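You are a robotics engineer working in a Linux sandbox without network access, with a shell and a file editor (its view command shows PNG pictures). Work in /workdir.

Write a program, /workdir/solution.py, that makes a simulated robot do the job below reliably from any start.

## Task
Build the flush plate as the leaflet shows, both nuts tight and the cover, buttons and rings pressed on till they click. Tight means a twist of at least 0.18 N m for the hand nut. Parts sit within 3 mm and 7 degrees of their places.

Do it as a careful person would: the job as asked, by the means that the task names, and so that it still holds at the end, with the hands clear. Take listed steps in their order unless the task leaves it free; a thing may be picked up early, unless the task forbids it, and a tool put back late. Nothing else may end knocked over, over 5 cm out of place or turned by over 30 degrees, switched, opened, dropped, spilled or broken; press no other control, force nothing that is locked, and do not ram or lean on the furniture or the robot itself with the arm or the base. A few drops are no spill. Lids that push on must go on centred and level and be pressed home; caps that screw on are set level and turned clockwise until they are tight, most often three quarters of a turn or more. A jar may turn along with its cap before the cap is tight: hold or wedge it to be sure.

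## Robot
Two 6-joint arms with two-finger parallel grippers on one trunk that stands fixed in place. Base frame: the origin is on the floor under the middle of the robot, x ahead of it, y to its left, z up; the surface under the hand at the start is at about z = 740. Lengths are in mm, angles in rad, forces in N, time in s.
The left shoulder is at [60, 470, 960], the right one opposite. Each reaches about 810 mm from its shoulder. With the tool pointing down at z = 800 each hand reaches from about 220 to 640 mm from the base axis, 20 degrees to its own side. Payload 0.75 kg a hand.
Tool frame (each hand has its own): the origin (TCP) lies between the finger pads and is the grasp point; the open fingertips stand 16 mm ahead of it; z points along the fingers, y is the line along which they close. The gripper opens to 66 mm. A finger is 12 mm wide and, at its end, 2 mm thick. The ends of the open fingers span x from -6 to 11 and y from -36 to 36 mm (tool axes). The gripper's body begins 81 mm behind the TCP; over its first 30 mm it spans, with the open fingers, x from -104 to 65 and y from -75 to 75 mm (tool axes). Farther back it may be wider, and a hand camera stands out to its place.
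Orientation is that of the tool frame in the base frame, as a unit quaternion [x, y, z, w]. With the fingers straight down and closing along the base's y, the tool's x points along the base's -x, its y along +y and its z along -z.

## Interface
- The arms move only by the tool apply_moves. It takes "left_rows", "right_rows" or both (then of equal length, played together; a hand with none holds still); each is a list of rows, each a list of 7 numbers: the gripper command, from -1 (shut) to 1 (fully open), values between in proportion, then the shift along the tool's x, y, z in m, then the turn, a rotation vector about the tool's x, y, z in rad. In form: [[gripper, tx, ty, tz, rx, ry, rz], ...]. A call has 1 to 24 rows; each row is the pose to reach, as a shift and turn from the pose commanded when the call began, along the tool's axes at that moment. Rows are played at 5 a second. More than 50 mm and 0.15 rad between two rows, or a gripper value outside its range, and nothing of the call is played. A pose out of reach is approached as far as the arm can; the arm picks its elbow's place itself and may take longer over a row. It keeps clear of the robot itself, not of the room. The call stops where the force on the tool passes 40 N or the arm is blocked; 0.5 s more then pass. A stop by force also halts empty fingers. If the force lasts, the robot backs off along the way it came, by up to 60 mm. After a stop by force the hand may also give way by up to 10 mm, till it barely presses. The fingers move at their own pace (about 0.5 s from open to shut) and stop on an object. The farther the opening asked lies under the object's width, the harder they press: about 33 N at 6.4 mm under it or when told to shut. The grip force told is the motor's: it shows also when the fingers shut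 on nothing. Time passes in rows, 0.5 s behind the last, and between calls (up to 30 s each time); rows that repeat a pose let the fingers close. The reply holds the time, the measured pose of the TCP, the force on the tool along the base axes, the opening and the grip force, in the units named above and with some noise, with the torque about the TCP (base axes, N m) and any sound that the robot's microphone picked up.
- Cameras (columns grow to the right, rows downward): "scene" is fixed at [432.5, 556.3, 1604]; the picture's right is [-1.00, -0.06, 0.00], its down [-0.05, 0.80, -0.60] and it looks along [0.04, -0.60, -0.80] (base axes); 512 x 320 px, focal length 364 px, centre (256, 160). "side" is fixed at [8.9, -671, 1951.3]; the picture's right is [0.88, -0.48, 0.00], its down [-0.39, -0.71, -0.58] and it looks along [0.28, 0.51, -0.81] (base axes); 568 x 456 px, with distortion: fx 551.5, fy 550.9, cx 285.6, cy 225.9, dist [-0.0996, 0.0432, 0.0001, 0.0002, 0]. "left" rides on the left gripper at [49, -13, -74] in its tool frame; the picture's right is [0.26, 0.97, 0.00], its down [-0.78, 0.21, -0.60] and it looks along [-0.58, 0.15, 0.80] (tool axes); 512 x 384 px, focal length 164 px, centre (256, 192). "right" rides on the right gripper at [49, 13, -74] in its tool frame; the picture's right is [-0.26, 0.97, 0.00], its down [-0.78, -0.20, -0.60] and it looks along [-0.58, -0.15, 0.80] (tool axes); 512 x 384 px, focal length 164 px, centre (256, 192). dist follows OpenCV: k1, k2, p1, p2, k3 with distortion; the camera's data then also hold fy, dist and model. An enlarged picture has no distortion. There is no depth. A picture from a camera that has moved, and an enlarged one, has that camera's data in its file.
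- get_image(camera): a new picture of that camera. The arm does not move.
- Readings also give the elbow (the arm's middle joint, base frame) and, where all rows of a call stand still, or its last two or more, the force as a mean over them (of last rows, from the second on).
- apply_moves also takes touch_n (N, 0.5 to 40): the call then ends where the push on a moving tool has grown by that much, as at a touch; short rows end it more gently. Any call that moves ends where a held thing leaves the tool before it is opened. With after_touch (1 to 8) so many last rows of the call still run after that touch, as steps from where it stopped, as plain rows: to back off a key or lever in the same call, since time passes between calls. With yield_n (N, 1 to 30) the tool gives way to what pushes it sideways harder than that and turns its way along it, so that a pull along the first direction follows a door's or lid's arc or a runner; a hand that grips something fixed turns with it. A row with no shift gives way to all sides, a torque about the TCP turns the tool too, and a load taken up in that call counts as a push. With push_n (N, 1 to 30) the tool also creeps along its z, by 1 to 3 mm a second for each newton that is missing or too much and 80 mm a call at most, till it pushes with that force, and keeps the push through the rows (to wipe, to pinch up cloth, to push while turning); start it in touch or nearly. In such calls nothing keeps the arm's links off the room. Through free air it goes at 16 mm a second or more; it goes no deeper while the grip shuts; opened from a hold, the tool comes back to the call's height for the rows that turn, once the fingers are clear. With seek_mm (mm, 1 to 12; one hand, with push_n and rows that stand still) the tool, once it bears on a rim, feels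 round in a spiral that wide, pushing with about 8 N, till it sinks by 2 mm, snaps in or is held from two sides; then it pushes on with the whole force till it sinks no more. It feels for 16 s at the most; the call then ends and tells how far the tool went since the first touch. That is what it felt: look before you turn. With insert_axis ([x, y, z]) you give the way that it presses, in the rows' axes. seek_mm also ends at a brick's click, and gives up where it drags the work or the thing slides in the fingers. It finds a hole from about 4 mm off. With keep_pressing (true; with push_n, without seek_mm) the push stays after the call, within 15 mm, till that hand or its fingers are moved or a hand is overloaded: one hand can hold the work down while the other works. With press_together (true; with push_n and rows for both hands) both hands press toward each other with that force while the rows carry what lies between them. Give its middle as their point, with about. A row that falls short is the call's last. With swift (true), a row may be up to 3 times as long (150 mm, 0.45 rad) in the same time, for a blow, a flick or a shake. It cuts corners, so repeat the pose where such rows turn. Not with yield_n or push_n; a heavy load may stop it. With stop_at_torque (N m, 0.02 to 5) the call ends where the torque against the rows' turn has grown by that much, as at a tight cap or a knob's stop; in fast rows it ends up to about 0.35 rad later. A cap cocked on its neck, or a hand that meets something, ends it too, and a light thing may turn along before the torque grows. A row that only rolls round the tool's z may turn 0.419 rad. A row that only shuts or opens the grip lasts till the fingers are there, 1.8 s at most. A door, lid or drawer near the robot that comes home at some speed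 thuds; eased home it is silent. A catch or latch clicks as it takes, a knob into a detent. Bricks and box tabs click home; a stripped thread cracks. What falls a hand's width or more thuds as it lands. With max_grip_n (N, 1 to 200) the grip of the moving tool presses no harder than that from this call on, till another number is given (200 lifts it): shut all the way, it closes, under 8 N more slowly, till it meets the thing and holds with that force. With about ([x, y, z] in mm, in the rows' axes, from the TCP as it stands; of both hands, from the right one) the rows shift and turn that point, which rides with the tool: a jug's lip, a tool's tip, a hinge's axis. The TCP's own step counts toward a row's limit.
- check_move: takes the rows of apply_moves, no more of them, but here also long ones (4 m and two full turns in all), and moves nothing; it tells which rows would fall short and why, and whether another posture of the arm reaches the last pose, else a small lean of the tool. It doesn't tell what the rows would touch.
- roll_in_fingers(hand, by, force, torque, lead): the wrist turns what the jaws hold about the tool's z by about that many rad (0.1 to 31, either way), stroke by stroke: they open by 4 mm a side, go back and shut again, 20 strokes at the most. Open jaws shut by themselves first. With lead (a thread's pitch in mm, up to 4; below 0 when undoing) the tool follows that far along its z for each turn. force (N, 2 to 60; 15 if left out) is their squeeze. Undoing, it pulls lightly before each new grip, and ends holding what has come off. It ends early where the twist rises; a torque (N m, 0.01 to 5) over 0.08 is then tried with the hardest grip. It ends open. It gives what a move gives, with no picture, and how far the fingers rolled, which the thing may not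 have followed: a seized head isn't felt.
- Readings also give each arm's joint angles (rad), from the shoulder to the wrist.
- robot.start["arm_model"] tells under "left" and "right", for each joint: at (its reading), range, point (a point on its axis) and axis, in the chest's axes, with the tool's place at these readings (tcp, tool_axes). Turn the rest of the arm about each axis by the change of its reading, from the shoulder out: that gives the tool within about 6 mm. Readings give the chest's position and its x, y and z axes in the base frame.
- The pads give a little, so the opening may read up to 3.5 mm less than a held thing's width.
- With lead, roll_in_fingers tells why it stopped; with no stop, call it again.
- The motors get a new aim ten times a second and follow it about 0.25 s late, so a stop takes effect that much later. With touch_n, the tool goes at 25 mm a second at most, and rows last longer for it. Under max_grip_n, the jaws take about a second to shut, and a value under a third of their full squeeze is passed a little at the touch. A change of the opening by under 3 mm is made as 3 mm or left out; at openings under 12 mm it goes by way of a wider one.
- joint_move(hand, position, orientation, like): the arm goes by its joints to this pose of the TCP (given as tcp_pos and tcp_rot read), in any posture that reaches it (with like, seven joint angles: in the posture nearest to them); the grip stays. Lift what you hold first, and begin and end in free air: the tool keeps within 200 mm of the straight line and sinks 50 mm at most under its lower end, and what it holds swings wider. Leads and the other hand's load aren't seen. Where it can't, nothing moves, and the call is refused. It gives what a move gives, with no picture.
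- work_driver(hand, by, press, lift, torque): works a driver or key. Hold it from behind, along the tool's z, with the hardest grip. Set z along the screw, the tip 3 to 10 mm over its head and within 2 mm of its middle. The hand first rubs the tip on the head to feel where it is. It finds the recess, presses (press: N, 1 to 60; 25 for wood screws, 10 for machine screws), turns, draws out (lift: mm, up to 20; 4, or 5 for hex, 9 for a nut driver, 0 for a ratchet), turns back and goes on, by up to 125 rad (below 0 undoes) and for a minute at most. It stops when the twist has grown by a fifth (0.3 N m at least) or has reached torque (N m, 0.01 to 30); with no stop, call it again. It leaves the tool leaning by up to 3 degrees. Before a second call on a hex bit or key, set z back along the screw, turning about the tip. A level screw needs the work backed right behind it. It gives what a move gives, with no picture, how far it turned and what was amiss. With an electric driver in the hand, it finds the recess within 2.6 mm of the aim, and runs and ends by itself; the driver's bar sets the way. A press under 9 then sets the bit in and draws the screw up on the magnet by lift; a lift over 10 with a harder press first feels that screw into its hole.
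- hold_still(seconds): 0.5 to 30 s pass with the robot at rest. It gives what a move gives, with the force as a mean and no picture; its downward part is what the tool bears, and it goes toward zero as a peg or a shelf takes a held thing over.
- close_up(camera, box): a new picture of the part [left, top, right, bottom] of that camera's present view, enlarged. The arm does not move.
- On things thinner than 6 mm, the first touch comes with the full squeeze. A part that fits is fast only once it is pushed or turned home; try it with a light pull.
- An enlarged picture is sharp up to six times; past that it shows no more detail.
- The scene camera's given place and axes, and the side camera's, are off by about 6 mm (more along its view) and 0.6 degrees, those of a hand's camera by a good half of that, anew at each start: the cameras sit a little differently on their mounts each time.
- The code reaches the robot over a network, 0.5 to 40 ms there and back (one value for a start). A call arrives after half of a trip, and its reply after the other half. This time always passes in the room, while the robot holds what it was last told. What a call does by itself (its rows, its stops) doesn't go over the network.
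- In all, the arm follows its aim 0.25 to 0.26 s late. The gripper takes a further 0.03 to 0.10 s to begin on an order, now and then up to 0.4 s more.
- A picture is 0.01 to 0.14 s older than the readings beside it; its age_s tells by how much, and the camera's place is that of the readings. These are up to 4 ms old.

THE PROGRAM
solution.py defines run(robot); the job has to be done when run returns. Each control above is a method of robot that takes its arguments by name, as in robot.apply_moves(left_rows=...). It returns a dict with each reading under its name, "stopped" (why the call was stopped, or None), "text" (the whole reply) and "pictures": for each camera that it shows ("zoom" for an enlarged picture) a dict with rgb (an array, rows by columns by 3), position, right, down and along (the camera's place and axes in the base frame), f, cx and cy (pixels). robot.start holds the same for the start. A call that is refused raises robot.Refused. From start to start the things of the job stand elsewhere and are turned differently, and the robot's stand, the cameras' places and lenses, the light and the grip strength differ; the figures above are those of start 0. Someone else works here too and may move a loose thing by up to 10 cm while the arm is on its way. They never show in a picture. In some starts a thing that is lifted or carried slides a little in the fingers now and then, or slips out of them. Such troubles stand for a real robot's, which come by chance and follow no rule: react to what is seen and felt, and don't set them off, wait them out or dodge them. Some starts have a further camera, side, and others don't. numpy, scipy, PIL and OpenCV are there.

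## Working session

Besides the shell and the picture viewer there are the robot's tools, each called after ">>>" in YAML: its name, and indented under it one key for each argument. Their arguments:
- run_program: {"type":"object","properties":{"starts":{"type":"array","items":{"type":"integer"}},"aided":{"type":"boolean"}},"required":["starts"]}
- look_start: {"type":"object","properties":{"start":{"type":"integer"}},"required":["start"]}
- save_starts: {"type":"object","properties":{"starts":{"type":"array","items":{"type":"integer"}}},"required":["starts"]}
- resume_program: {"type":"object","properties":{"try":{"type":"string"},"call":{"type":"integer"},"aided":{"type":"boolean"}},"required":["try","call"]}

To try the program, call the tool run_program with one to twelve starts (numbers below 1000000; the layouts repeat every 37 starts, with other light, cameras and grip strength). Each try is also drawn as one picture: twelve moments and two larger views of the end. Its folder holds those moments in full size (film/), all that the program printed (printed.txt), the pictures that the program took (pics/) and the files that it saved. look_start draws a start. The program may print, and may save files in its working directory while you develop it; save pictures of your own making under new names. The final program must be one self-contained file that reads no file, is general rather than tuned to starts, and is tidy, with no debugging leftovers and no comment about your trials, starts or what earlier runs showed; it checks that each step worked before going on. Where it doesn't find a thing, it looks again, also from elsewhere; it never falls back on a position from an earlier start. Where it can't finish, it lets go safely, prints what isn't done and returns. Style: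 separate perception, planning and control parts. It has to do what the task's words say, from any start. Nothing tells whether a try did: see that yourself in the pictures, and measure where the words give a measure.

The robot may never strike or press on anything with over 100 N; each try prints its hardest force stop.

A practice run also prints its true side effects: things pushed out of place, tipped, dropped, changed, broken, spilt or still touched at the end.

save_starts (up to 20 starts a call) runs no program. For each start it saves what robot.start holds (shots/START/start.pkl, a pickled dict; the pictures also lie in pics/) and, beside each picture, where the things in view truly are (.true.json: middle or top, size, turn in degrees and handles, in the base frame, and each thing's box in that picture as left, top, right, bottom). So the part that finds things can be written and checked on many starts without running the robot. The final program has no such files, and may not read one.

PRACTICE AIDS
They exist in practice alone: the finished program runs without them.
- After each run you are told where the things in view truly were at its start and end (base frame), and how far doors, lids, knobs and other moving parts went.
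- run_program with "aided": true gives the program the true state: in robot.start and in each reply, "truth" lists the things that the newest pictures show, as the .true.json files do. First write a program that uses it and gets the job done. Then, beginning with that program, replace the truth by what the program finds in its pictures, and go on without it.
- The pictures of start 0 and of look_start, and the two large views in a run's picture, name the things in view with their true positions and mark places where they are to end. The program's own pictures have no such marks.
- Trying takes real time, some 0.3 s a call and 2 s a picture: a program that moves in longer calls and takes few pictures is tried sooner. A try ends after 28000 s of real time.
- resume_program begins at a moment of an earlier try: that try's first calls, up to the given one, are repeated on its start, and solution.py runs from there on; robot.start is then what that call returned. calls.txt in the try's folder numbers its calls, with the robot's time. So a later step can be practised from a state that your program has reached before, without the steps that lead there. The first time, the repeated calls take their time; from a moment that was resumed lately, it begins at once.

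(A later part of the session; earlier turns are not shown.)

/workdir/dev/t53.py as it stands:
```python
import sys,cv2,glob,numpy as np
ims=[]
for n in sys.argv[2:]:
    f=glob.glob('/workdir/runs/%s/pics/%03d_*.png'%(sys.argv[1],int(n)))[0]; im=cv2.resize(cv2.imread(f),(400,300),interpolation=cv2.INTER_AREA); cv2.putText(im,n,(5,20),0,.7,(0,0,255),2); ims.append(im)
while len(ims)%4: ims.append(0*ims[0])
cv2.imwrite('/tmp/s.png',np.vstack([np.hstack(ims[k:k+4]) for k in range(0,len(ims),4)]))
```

View /workdir/runs/064_start555026/film.png

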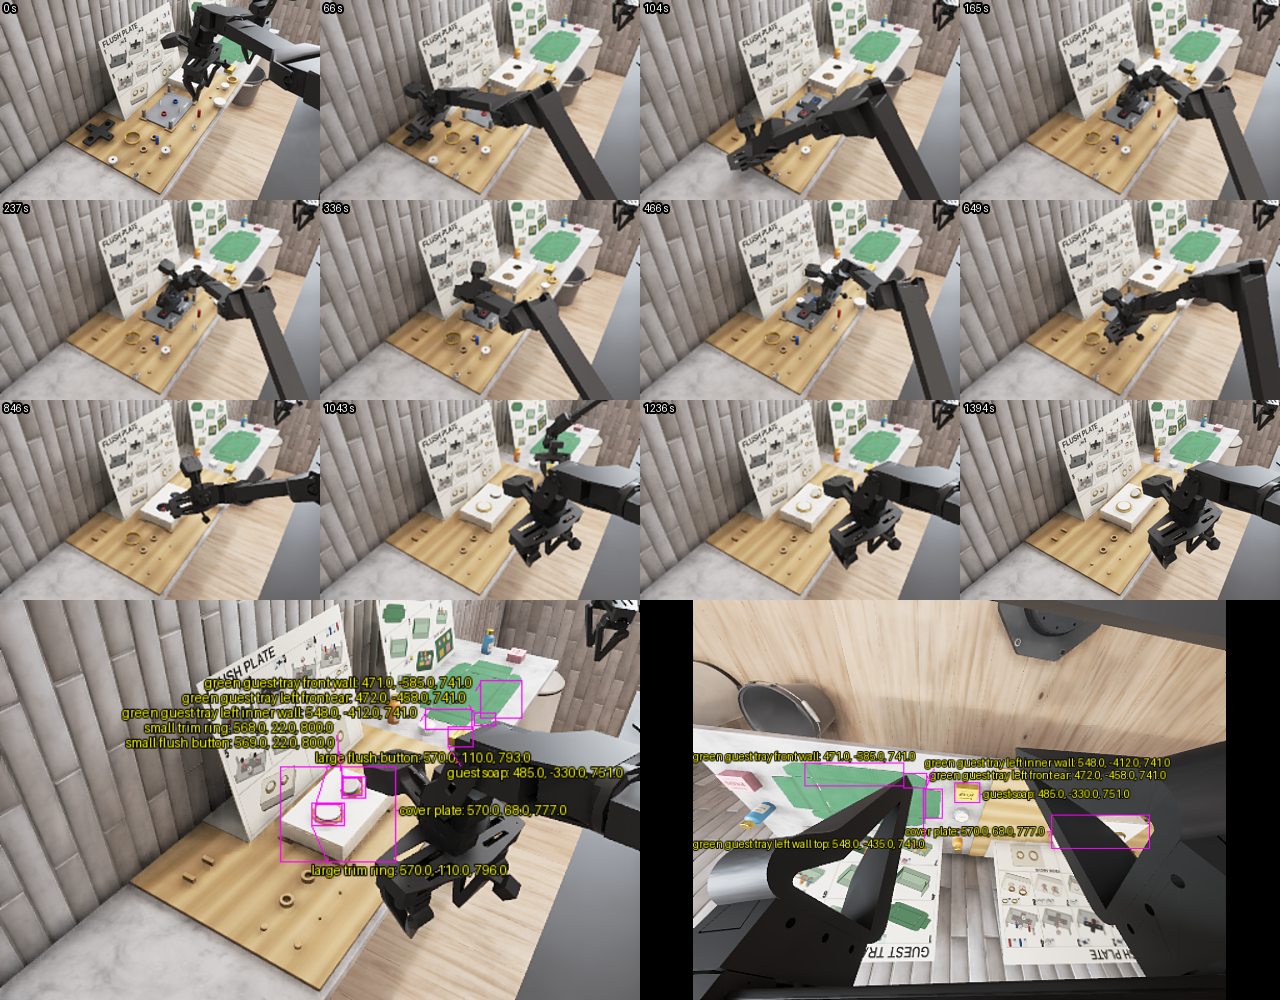

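```bash
cd /workdir && python - <<'E'
import glob,os
F=sorted((int(os.path.basename(f).split('_')[0]),os.path.basename(f)) for f in glob.glob('runs/064_start555026/pics/*.png'))
print(' '.join(f[:-4] for n,f in F if 520<n<860))
print(F[-3:])
E
grep -n "" runs/064_start555026/calls.txt | head -3; ls runs/064_start555026; cat src/h_job.py
```

```text
522_left 523_zoom 526_left 527_zoom 529_left 530_zoom 532_left 533_zoom 535_left 536_zoom 540_right 541_zoom 551_right 552_zoom 554_zoom 556_left 557_zoom 560_zoom 561_left 562_zoom 574_zoom 575_left 576_zoom 579_right 580_zoom 585_left 586_zoom 597_left 598_zoom 600_left 601_zoom 610_left 611_zoom 613_left 614_zoom 617_left 618_zoom 619_zoom 629_left 630_zoom 634_left 635_zoom 637_left 638_zoom 648_left 649_zoom 654_right 655_zoom 663_right 664_zoom 667_right 668_zoom 672_right 673_zoom 674_zoom 685_right 686_zoom 689_right 690_zoom 695_left 696_zoom 704_left 705_zoom 707_left 708_zoom 716_left 717_zoom 720_left 721_zoom 724_left 725_zoom 726_zoom 736_left 737_zoom 740_left 741_zoom 743_left 744_zoom 754_left 755_zoom 759_right 760_zoom 769_right 770_zoom 773_right 774_zoom 777_right 778_zoom 779_zoom 791_right 792_zoom 795_right 796_zoom 801_left 802_zoom 821_left 822_zoom 824_left 825_zoom 826_zoom 827_zoom 828_zoom 830_left 831_zoom 832_zoom 833_zoom 834_zoom 836_left 837_zoom 838_zoom 839_zoom 840_zoom 842_left 843_zoom 844_zoom 845_zoom 846_zoom 849_right 850_zoom 851_zoom 852_zoom 853_zoom 855_right 856_zoom 857_zoom 858_zoom 859_zoom
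[(1032, '1032_zoom.png'), (1034, '1034_left.png'), (1035, '1035_zoom.png')]
1:1 1.2 s joint_move
2:2 3.8 s apply_moves
3:3 3.8 s get_image
calls.txt
film
film.png
pics
printed.txt
solution.py


# What each arm's camera looks at to survey the work place: x, y, its distance and the tool's lean.
VIEWS = ([(-100, 70, 300, 0.0), (-60, 20, 230, 0.3), (20, 230, 250, 0.25), (-120, 290, 280, 0.0)],
         [(-100, -70, 300, 0.0), (-60, -20, 230, 0.3), (-20, -220, 250, 0.25), (-120, -340, 280, 0.0)])
TWIST, LEAST_TWIST = 0.28, 0.21  # N m at which a nut is left: as a rule, and where the pads slip before that
NUT_SQUEEZE = 31.0  # at which the pads slip round a nut before its thread can suffer
NUT_OPENING = 2 * NUT.radius + 15


class Builder:
    """The skills that build the flush plate."""

    def __init__(self, robot):
        self.robot, self.scene = robot, Scene()
        self.arms = [Arm(robot, side) for side in ('left', 'right')]
        self.troubles = (Trouble, robot.Refused, np.linalg.LinAlgError)

    # ----- Moving about and looking -----

    def travel(self, arm, goal):
        for other in self.arms:
            if other is not arm:
                self.park(other)
        arm.parked = False
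        self.move(arm, goal)

    def park(self, arm):
        if not arm.parked:
            self.move(arm, parking_pose(arm))
            arm.parked = True

    def move(self, arm, goal):
        if not arm.aim_known:
            arm.fix_aim()
        points = tool_points(max(arm.gap, arm.opening))
        if arm.load:
            points = np.vstack([points, arm.load.corners(arm.hold)])
        if not arm.follow(route(arm.calibration, arm.pose, goal, points, self.scene.obstacles()), rest=1):
            raise Trouble('the %s arm did not get through: %s' % (arm.side, arm.stopped))

    def look(self, arm, *details, close=False):
        """Takes a picture and enlargements round sets of points, and places the camera by them."""
        pictures = [arm.snap()] + [arm.snap(points) for points in details]
        self.scene.locate(arm, pictures, close)
        return [self.scene.prepare(arm, picture) for picture in pictures]

    def see_part(self, arm, part, shift=(3, 3, 0.7), tilt=0.002, close=False):
        """Measures where a part lies, and loses it if it is not about where it was believed to be."""
        pictures = self.look(arm, part.corners(), close=close)
        match = self.scene.match_part(pictures[1:], part, shift, tilt)
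        if match.share < 0.42:
            part.lose()
            raise Trouble('the %s is not where it was expected' % part.name)
        part.pose = match.moved(part.pose)
        return pictures

    def see_load(self, arm, slide, target=None, nearer=0.0):
        """Measures how the load lies in the fingers, and where the assembly is below it. The load
        may be known to be nearer to the camera than it looks."""
        self.check_load(arm)
        details = [arm.load.corners(arm.pose @ arm.hold)]
        hides_plate = arm.load.kind is COVER and norm(details[0].mean(0)[:2]) < 40
        if target is not None:
            details.append(box_points(target[:3, 3] - (60, 60, 0), target[:3, 3] + (60, 60, 5), 200))
        picture = arm.snap(details[0]) if hides_plate else self.look(arm, *details, close=target is not None)[1]
        seen = self.scene.match_load(arm, [picture], slide).moved(arm.pose @ arm.hold)
        arm.hold = inv(arm.pose) @ shifted(seen, nearer * unit(picture.pose[:3, 3] - seen[:3, 3]))
        if hides_plate:
            self.watch(arm)

    def watch(self, arm):
        """The other hand looks from the side at a load and at the assembly under it."""
        other = next(other for other in self.arms if other is not arm)
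        hand = self.scene.hand(arm) + [Body(hand_shape(), arm.pose)]
        if other.parked:
            other.parked, other.opening = False, other.OPEN
            spot = (0, 50 * np.sign(other.link.shoulder[1]), 30)
            self.move(other, view_pose(other, spot, self.scene.obstacles() + hand, 290))
        pictures = [other.snap(), other.snap(box_points((*-COVER_HALF, 0), (*COVER_HALF, 90), 999))]
        for picture in pictures:
            picture.screens = hand
        self.scene.locate(other, pictures, close=hand[1].pose[2, 3] > POST_TOP)
        pictures[1].screens = self.scene.hand(other)
        self.scene.locate_by_load(arm, pictures[1:])

    @staticmethod
    def check_load(arm):
        if arm.gap < 4:
            raise Trouble('the %s slipped out of the fingers' % arm.load.name)

    # ----- Finding the parts -----

    def get_bearings(self):
        """Finds the board roughly in the scene camera, and each hand camera's mount by its fingers."""
        start = self.robot.start['pictures']
        place = find_board(Picture(start['scene']), self.scene.fixed)
        for arm in self.arms:
            picture = Picture(start[arm.side])
            picture.pose = arm.told_mount
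            match = Match([picture], [Body(fingers_shape(arm.gap))], spread(3, 0.007), arm.told_mount[:3, 3])
            arm.calibration = Calibration(arm.link, place, inv(match.moved(np.eye(4))) @ arm.told_mount,
                                          match.cov_after + spread(0.1, 0.001))
        self.arms[1].parked = True

    def survey(self, aside):
        pictures = []
        for arm, views in sorted(zip(self.arms, VIEWS), key=lambda pair: pair[0].parked):
            for x, y, distance, lean in views:
                arm.opening = arm.OPEN
                self.travel(arm, view_pose(arm, (x, y, 0), self.scene.obstacles(), distance, lean, aside))
                picture = arm.mosaic()
                self.scene.locate(arm, [picture])
                pictures += [self.scene.prepare(arm, picture)] if arm.calibration.sights else []
        return pictures

    def look_closer(self, spot, size):
        """Enlarged pictures of a spot from three sides."""
        arm = min(self.arms, key=lambda arm: norm(put(arm.calibration.base, arm.link.shoulder) - spot))
        pictures = []
        for aside, lean in ((-0.7, 0.3), (0, -0.1), (0.7, 0.3)):
            arm.opening = arm.OPEN
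            self.travel(arm, view_pose(arm, spot, self.scene.obstacles(), 130 + size, lean, aside))
            pictures += self.look(arm, box_points(spot - size, spot + size, 999))[1:]
        return pictures

    def seek(self, part, pictures, thorough, enough=SURE):
        """Looks for a part in pictures, and more closely where it is in doubt or may have toppled."""
        kind, search = part.kind, self.scene.search
        found = search(pictures, kind)
        if found and found[0][0] > SURE and part.last_seen is None:
            part.pose = found[0][1]
            return
        if not thorough:
            return
        fallen = [] if found and found[0][0] > SURE else search(pictures, kind, toppled=True)
        for spot in spots_to_check(part, found, fallen):
            part.sought_at.append(spot)
            closer, region = self.look_closer(spot, kind.radius + 35), spot[:2] + np.array([[-30], [30]])
            found = sum((search(closer, kind, toppled, region, heaped=True) for toppled in (False, True)), [])
            found += [self.scene.evidence(closer, kind, pose, self.scene.things())
                      for pose in (part.last_seen, part.at(part.rest)) if pose is not None]
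            evidence, pose = max(found, key=lambda one: one[0] or 0)
            if (evidence or 0) > enough:
                part.pose, part.last_seen = pose, None
                return

    def take_stock(self, wanted):
        """Surveys the work place, if need be again from other sides and less strictly, until a part is found."""
        for aside, enough in ((0, SURE), (0.5, SURE), (-0.5, LIKELY)):
            pictures = self.survey(aside)
            self.scene.review(pictures)
            for thorough in (False, True):
                for part in sorted(self.scene.parts, key=lambda part: -part.kind.radius):
                    if part.pose is None and pictures:
                        self.seek(part, pictures, thorough, enough if part is wanted else SURE)
            if wanted.pose is not None:
                return
        raise Lost('the %s is nowhere to be seen' % wanted.name)

    # ----- Fine moves -----

    def line_up(self, arm, goal, point, hover, tolerance=0.8):
        """Brings a point of the tool over its goal."""
        for k in range(5):
            height, error = arm.miss(goal, point)
            if norm(error[:2]) < tolerance and abs(error[5]) < tolerance * 0.01 and 0 < height < hover + 5:
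                break
            drop = 0 if 2 < height < hover + 3 else height - hover
            arm.trim(goal, point, drop, gain=0.6 if k else 0.9)

    def lower(self, arm, goal, point, straight=0.0, limit=6.0):
        """Goes down to a goal, the last part of the way straight, unless the tool bears on
        something before. Gives the height that is left."""
        aim = min(straight, arm.miss(goal, point)[0])
        for k in range(20):
            height = arm.miss(goal, point)[0]
            if height < 1.3 or (k and arm.force[2] > limit):
                break
            drop = np.clip(0.7 * height, min(height - 0.3, 2), max(5, 0.7 * (height - straight)))
            onward = max(0, aim - height + drop) if height < straight - 0.5 else 0
            arm.trim(raised(goal, aim), point, drop, 0.6, onward)
            aim -= onward
        return arm.miss(goal, point)[0]

    def sink(self, arm, goal, point, depth):
        """Lowers the load by a depth to its goal, and feels round for the way in where it catches.
        A ring can catch too near to its goal for the height to tell."""
        height, unsure = self.lower(arm, goal, point, depth, limit=5), arm.load.kind in RINGS
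        for width in (1.5, 2.2, 3.0):
            if height < 1.5 and not unsure:
                break
            unsure = unsure and height > 4
            arm.rub(raised(goal, height), point, width)
            if arm.miss(goal, point)[0] < height - 1:
                height = self.lower(arm, goal, point, depth)
        arm.ease()

    # ----- Taking and setting down -----

    def take(self, part, move):
        arm, grip, kind = move.arm, move.grip, part.kind
        tool_in_part, toppled = inv(part.pose) @ move.take, tilt_of(part.pose) > 0.05
        clear = part.corners()[:, 2].max() - put(move.take, tool_points(grip.opening))[:, 2].min()
        arm.opening = grip.opening
        self.travel(arm, raised(move.take, clear + 22))
        pictures = self.see_part(arm, part, *((2, 0.05) if toppled else ()))
        self.scene.review(pictures[:1], 200)
        tool = part.pose @ tool_in_part
        arm.go(raised(tool, clear + 7), pace=6)
        self.line_up(arm, raised(tool, clear), PINCH, 4, 1.5)
        if self.lower(arm, tool, PINCH, clear) > 4:
            arm.go(raised(arm.pose, 25), pace=8)
            raise Trouble('the fingers do not get round the ' + part.name)
        arm.set_gap(0, max_grip_n=200)
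        arm.load, arm.hold, part.pose = part, squeezed(kind, inv(arm.pose) @ part.pose, tool_in_part), None
        if abs(arm.gap - grip.width + 1) > 4:
            self.release(arm)
            raise Trouble('the fingers got no proper hold of the ' + part.name)
        arm.go(raised(arm.pose, 25), pace=8)
        self.see_load(arm, 1.5)

    def choose_target(self, arm, place):
        """The place, turned as suits the arm and raised as far as the fingertips need."""
        for height in (0, 1.5, 3, 5, 8):
            tools = spun(arm.load.kind, raised(place, height), inv(arm.hold))
            tool = best_tool(arm.calibration, tools, arm.gap + 8, self.scene.obstacles())[1]
            if tool is not None:
                return tool @ arm.hold
        raise Trouble('the place for the %s is out of reach as it is held' % arm.load.name)

    def tool_for(self, arm, target, height):
        """The pose of a tool, which is near to it already, that has the load at a height over a target."""
        rotation = target[:3, :3]
        if arm.load.kind.round:
            now = arm.pose @ arm.hold
            rotation = turn(turn_between(now[:3, 2], target[:3, 2])) @ now[:3, :3]
        tool = frame((*target[:2, 3], height), rotation) @ inv(arm.hold)
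        turned = norm(step_between(arm.pose, tool)[3:])
        if turned > 0.3 or turned > 0.12 and best_tool(arm.calibration, [raised(tool, 5)], arm.gap,
                                                       self.scene.obstacles())[1] is None:
            raise Trouble('the %s has turned in the fingers' % arm.load.name)
        return tool

    def insert(self, arm):
        """Puts the load on what takes it."""
        part = arm.load
        target = self.choose_target(arm, part.at(part.rest))
        depth, nearer = part.entry - target[2, 3], 0.0
        over = raised(target, depth) @ inv(arm.hold)
        self.travel(arm, raised(over, 29))
        self.see_load(arm, 0.7)
        arm.go(self.tool_for(arm, target, part.entry + 14), pace=6)
        for attempt in range(5):
            self.line_up(arm, self.tool_for(arm, target, part.entry), arm.hold[:3, 3], 8, 2)
            self.see_load(arm, 0.7, part.at(part.entry), nearer)
            goal, point = self.tool_for(arm, target, part.entry), arm.hold[:3, 3]
            self.line_up(arm, goal, point, 5)
            self.sink(arm, raised(goal, -depth), point, depth)
            self.see_load(arm, 1.5, nearer=nearer)
            reached = arm.pose @ arm.hold
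            if part.lines_up(reached, target[2, 3] + part.leeway + (attempt - 1) / 2, 0.05 + 0.02 * attempt):
                self.release(arm)
                part.pose = part.at(part.rest) if part.kind.round else part.pose
                self.see_part(arm, part, (2, 2, 3), 0.04)
                return
            if part.kind is SPRING and abs(part.entry - reached[2, 3]) < 6:
                # Coils show their distance poorly; standing on the rod, the spring's height tells it.
                nearer += np.clip(2 * (part.entry - reached[2, 3]), -2.5, 2.5)
            # Drawn back askew, a part would jam and pull along what it is on.
            squared = self.tool_for(arm, target, reached[2, 3] + 2)
            arm.go(squared, raised(squared, max(0, part.entry + 4 - reached[2, 3])), pace=5)
        raise Trouble('the %s does not go in' % part.name)

    def set_down(self, arm, place):
        """Sets the load on a free place."""
        part, target = arm.load, self.choose_target(arm, place)
        self.travel(arm, raised(target, 45) @ inv(arm.hold))
        self.see_load(arm, 0.7)
        goal, point = self.tool_for(arm, target, target[2, 3]), arm.hold[:3, 3]
        arm.go(raised(goal, 20), pace=6)
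        self.line_up(arm, raised(goal, 12), point, 4, 1.5)
        self.lower(arm, raised(goal, -0.5), point, 12, limit=5)
        self.check_load(arm)
        arm.ease()
        self.release(arm)
        if tilt_of(place) > 0.05:
            part.lose()
        else:
            part.pose = level(*part.pose[:2, 3], place[2, 3], yaw_of(part.pose))
            self.see_part(arm, part)

    def release(self, arm):
        part = arm.load
        arm.load, part.pose = None, arm.pose @ arm.hold
        arm.set_gap(arm.gap + 10)
        arm.go(raised(arm.pose, 40), pace=8)

    def bring(self, part):
        """Puts a part in its place, or on the way there where no arm can well do it in one move."""
        twins = [twin for twin in self.scene.lying if twin.kind is part.kind and not twin.seated]
        target, plans = part.at(part.rest + 2), []
        for planner, fair_cost in ((plan_direct, 4), (plan_relay, np.inf), (plan_righting, np.inf)):
            plans += [(move, twin, planner) for twin in twins for source in part.kind.readings(twin.pose)
                      if (move := planner(self.arms, part.kind, source, target, self.scene.obstacles(twin)))]
            if any(plan[0].cost < fair_cost for plan in plans):
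                break
        else:
            part.lose()
            raise Trouble('no hand can take the %s as it seems to lie' % part.name)
        move, twin, planner = min(plans, key=lambda plan: plan[0].cost)
        twin.pose, part.pose = part.pose, move.source
        self.take(part, move)
        if planner is plan_direct:
            self.insert(move.arm)
        else:
            self.set_down(move.arm, move.place)

    def secure(self):
        """Moves away from the board's front edge what a jolt could tip over it and off the counter."""
        for part in self.scene.lying:
            margin = put(part.pose, part.kind.middle)[0] - BOARD[0, 0]
            if margin < 1 + part.kind.height / 8 and not part.secured:
                part.secured = True
                if move := plan_aside(self.arms, part.kind, part.pose, self.scene.obstacles(part)):
                    self.take(part, move)
                    self.set_down(move.arm, move.place)

    # ----- Fastening -----

    def stroke(self, arm, tools, back, twist):
        """Turns a nut along tool poses, from where the hand stands, and goes back along others."""
        start = tools[0]
        offset = (put(arm.pose, PINCH) - put(start, PINCH)).clip(-3, 3)
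        onto = inv(start) @ shifted(start, offset - start[:3, 1] * (offset @ start[:3, 1]))
        arm.follow([arm.calibration.joints(tool @ onto) for tool in tools[1:]], rest=2, opening=0, push=3,
                   max_grip_n=NUT_SQUEEZE, stop_at_torque=twist)
        if abs(arm.gap - 2 * NUT.radius) > 2.5:
            arm.opening = arm.gap + 6
            arm.go(raised(arm.pose, 30), pace=6)
            raise Trouble('the fingers came off the nut')
        tight = 'torque' in (arm.stopped or '')
        reached = np.argmax([tool[:3, 1] @ arm.pose[:3, 1] for tool in tools])
        arm.follow([arm.calibration.joints(tool) for tool in back[reached::-1]], rest=1, opening=NUT_OPENING)
        return reached * STROKE_STEP, tight

    def tighten(self, nut):
        """Runs a nut down its stud, stroke by stroke, until it twice stands the twist."""
        _, tools, arm = min(((*plan_strokes(arm, nut.seat, self.scene.obstacles(nut)), arm) for arm in self.arms),
                            key=lambda plan: plan[0])
        if tools is None:
            raise Lost('no hand can turn the ' + nut.name)
        height, arm.opening, nut.tries = nut.proud, NUT_OPENING, nut.tries + 1
        self.travel(arm, raised(tools[0], height + 34))
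        self.look(arm, nut.corners(), close=True)
        arm.go(raised(tools[0], height + 20), pace=6)
        self.line_up(arm, raised(tools[0], height + 12), PINCH, 4, 1.5)
        self.lower(arm, raised(tools[0], height + 1), PINCH, 11)
        turned, looked, idle, lift, stood, first = 0.0, 0.0, 0.0, 0.0, 0, height
        while stood < 2:
            start = raised(tools[0], height)
            lift -= 0.4 * arm.miss(start, PINCH)[0]
            there, back = [[raised(tool, height + extra) for tool in tools] for extra in (0, lift)]
            angle, tight = self.stroke(arm, there, back, LEAST_TWIST if idle > 10 or nut.tries > 1 else TWIST)
            turned, height = turned + max(angle, 0.3), max(0, height - angle / (2 * np.pi))
            if tight or not angle or turned > looked + 2.8:
                self.see_part(arm, nut, (0.5, 0.5, 1), close=True)
                looked, height = turned, max(0, nut.proud)
            stood, idle = (stood + 1) * (tight and height < 1), (idle + angle) * (height < 1)
            if turned > 2 * np.pi * (first - height + 4):
                raise Trouble('the %s does not get tight' % nut.name)
        arm.go(raised(arm.pose, 30), pace=6)

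    @property
    def clicked(self):
        return any(arm.clicked for arm in self.arms)

    def hover(self, part, spot, gap):
        """Brings fingertips just over a spot on a part. Gives the arm, and the tool's pose on that spot."""
        arm, tool = plan_press(self.arms, spot, gap, self.scene.obstacles())
        if arm is None:
            raise Lost('no hand can press the ' + part.name)
        arm.opening = gap
        self.travel(arm, raised(tool, 28))
        self.look(arm, part.corners(), close=True)
        arm.go(raised(tool, 12), pace=6)
        self.line_up(arm, raised(tool, 2), TIP, 4, 1.2)
        return arm, tool

    @staticmethod
    def withdraw(arm):
        """Draws the fingers back along their length and opens them only then, since one that has
        slid into a gap would catch there and lift the work."""
        back = shifted(arm.pose, -10 * arm.pose[:3, 2])
        arm.go(back, raised(back, 27), pace=6)
        arm.set_gap(max(arm.opening, 44))

    def coax(self, ring):
        """Presses level a ring that has caught on the rim of its hole, and slides it in."""
        inward = unit(((ring.seat - ring.pose)[:3, 3] + 20 * ring.pose[:3, 2]) * (1, 1, 0))
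        high_side = unit(-inward @ ring.pose[:3, :2]) * (ring.kind.radius - 3)
        arm, tool = self.hover(ring, put(ring.pose, (*high_side, ring.kind.height)), 0)
        self.lower(arm, tool, TIP, limit=3)
        arm.bear([arm.calibration.joints(tool)] * 3, 5, TIP)
        drags = [turn(Z * 0.5 * np.sin(1.5 * k)) @ inward * 0.3 * k for k in range(14)]
        arm.bear([arm.q] * len(drags), 2.5, TIP, drags)
        arm.ease()
        self.withdraw(arm)
        self.see_part(arm, ring, (2, 2, 3), 0.08)

    def press(self, part):
        """Presses a part with the fingertips, harder and harder, until it clicks.

        A part that stands several such presses without a sound counts as home if it looks so."""
        gap = 2 * part.kind.radius - 8 if part.kind in RINGS else 0
        arm, tool = self.hover(part, part.pose[:3, 3] + Z * part.kind.height, gap)
        posture, part.tries = arm.calibration.joints(tool), part.tries + 1
        for force in range(4, 36, 4):
            if not arm.bear([posture] * 3, [force - 2, force, force], TIP) or self.clicked:
                break
        arm.bear([posture] * 3, [force / 2, 0, 0], TIP)
        self.withdraw(arm)
        self.see_part(arm, part, (1, 1, 1.5), 0.02)
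        if not (part.in_place and (self.clicked or part.tries >= 3 and part.proud < 0.5)):
            raise Trouble('the %s did not click home' % part.name)

    # ----- The job -----

    def persist(self, step, failure):
        """Does a step till it tells of success, and starts over from how things lie after a trouble."""
        for _ in range(10):
            try:
                self.empty_hands()
                if step():
                    return
            except self.troubles as trouble:
                print('Trying again: %s.' % trouble)
        raise Lost(failure)

    def advance(self, part):
        """Takes a part on from where it is, and fastens it if it gets to its place. Tells whether it did."""
        if part.pose is None:
            self.take_stock(part)
        if not part.in_place:
            (self.coax if part.round_button(part.pose) else self.bring)(part)
        if part.in_place:
            if part.kind is NUT:
                self.secure()
                self.tighten(part)
            elif part.rest > part.seat[2, 3]:
                self.press(part)
            part.pose, part.seated = part.seat, True
        return part.seated

    def fit(self, part):
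        for arm in self.arms:
            arm.clicked = False
        self.persist(partial(self.advance, part), 'the %s could not be fitted' % part.name)

    def empty_hands(self):
        """Sets down what a hand still holds, and notes what it has dropped."""
        for arm in self.arms:
            if arm.load and arm.gap < 4:
                arm.load.last_seen, arm.load = arm.pose @ arm.hold, None
            elif (ring := arm.load) and ring.round_button(arm.pose @ arm.hold):
                self.release(arm)
                self.see_part(arm, ring, (2, 2, 3), 0.08)
            elif arm.load:
                self.set_down(arm, plan_rest(arm, self.scene.obstacles()))

    def inspect(self, parts):
        """Looks over fitted parts from three sides, and loses those that do not show in their places."""
        pictures = self.look_closer(Z * 25, 65)
        for part in parts:
            evidence = self.scene.evidence(pictures, part.kind, part.pose, self.scene.things(part))[0]
            if evidence is not None and evidence < DOUBTFUL:
                part.lose()
        return True

    def assemble(self, parts):
        """Fits parts in their order, looks them over, and fits again what has come off."""
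        for part in parts:
            self.fit(part)
        for _ in range(3):
            self.persist(partial(self.inspect, parts), 'the work could not be looked over')
            loose = [part for part in parts if not part.seated]
            if not loose:
                break
            for part in loose:
                self.fit(part)

    def build(self):
        self.get_bearings()
        hidden = [part.kind for part in self.scene.parts].index(COVER)
        try:
            self.assemble(self.scene.parts[:hidden])
            self.assemble(self.scene.parts[hidden:])
            print('The flush plate is built.')
        except Lost as reason:
            print('Not done: %s. Still to fit: %s.'
                  % (reason, ', '.join(part.name for part in self.scene.parts if not part.seated)))
        for step in [self.empty_hands] * 2 + [partial(self.park, arm) for arm in self.arms] * 2:
            try:
                step()
            except self.troubles as trouble:
                print('While clearing up: %s.' % trouble)


def run(robot):
    Builder(robot).build()
```

```bash
cd /workdir/dev && python t53.py 064_start555026 614 619 638 649 664 668 673 674 686 690 696 705 755 770 774 778 779 792 796 802 822 825 826 827
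```

```text
(no output)
```

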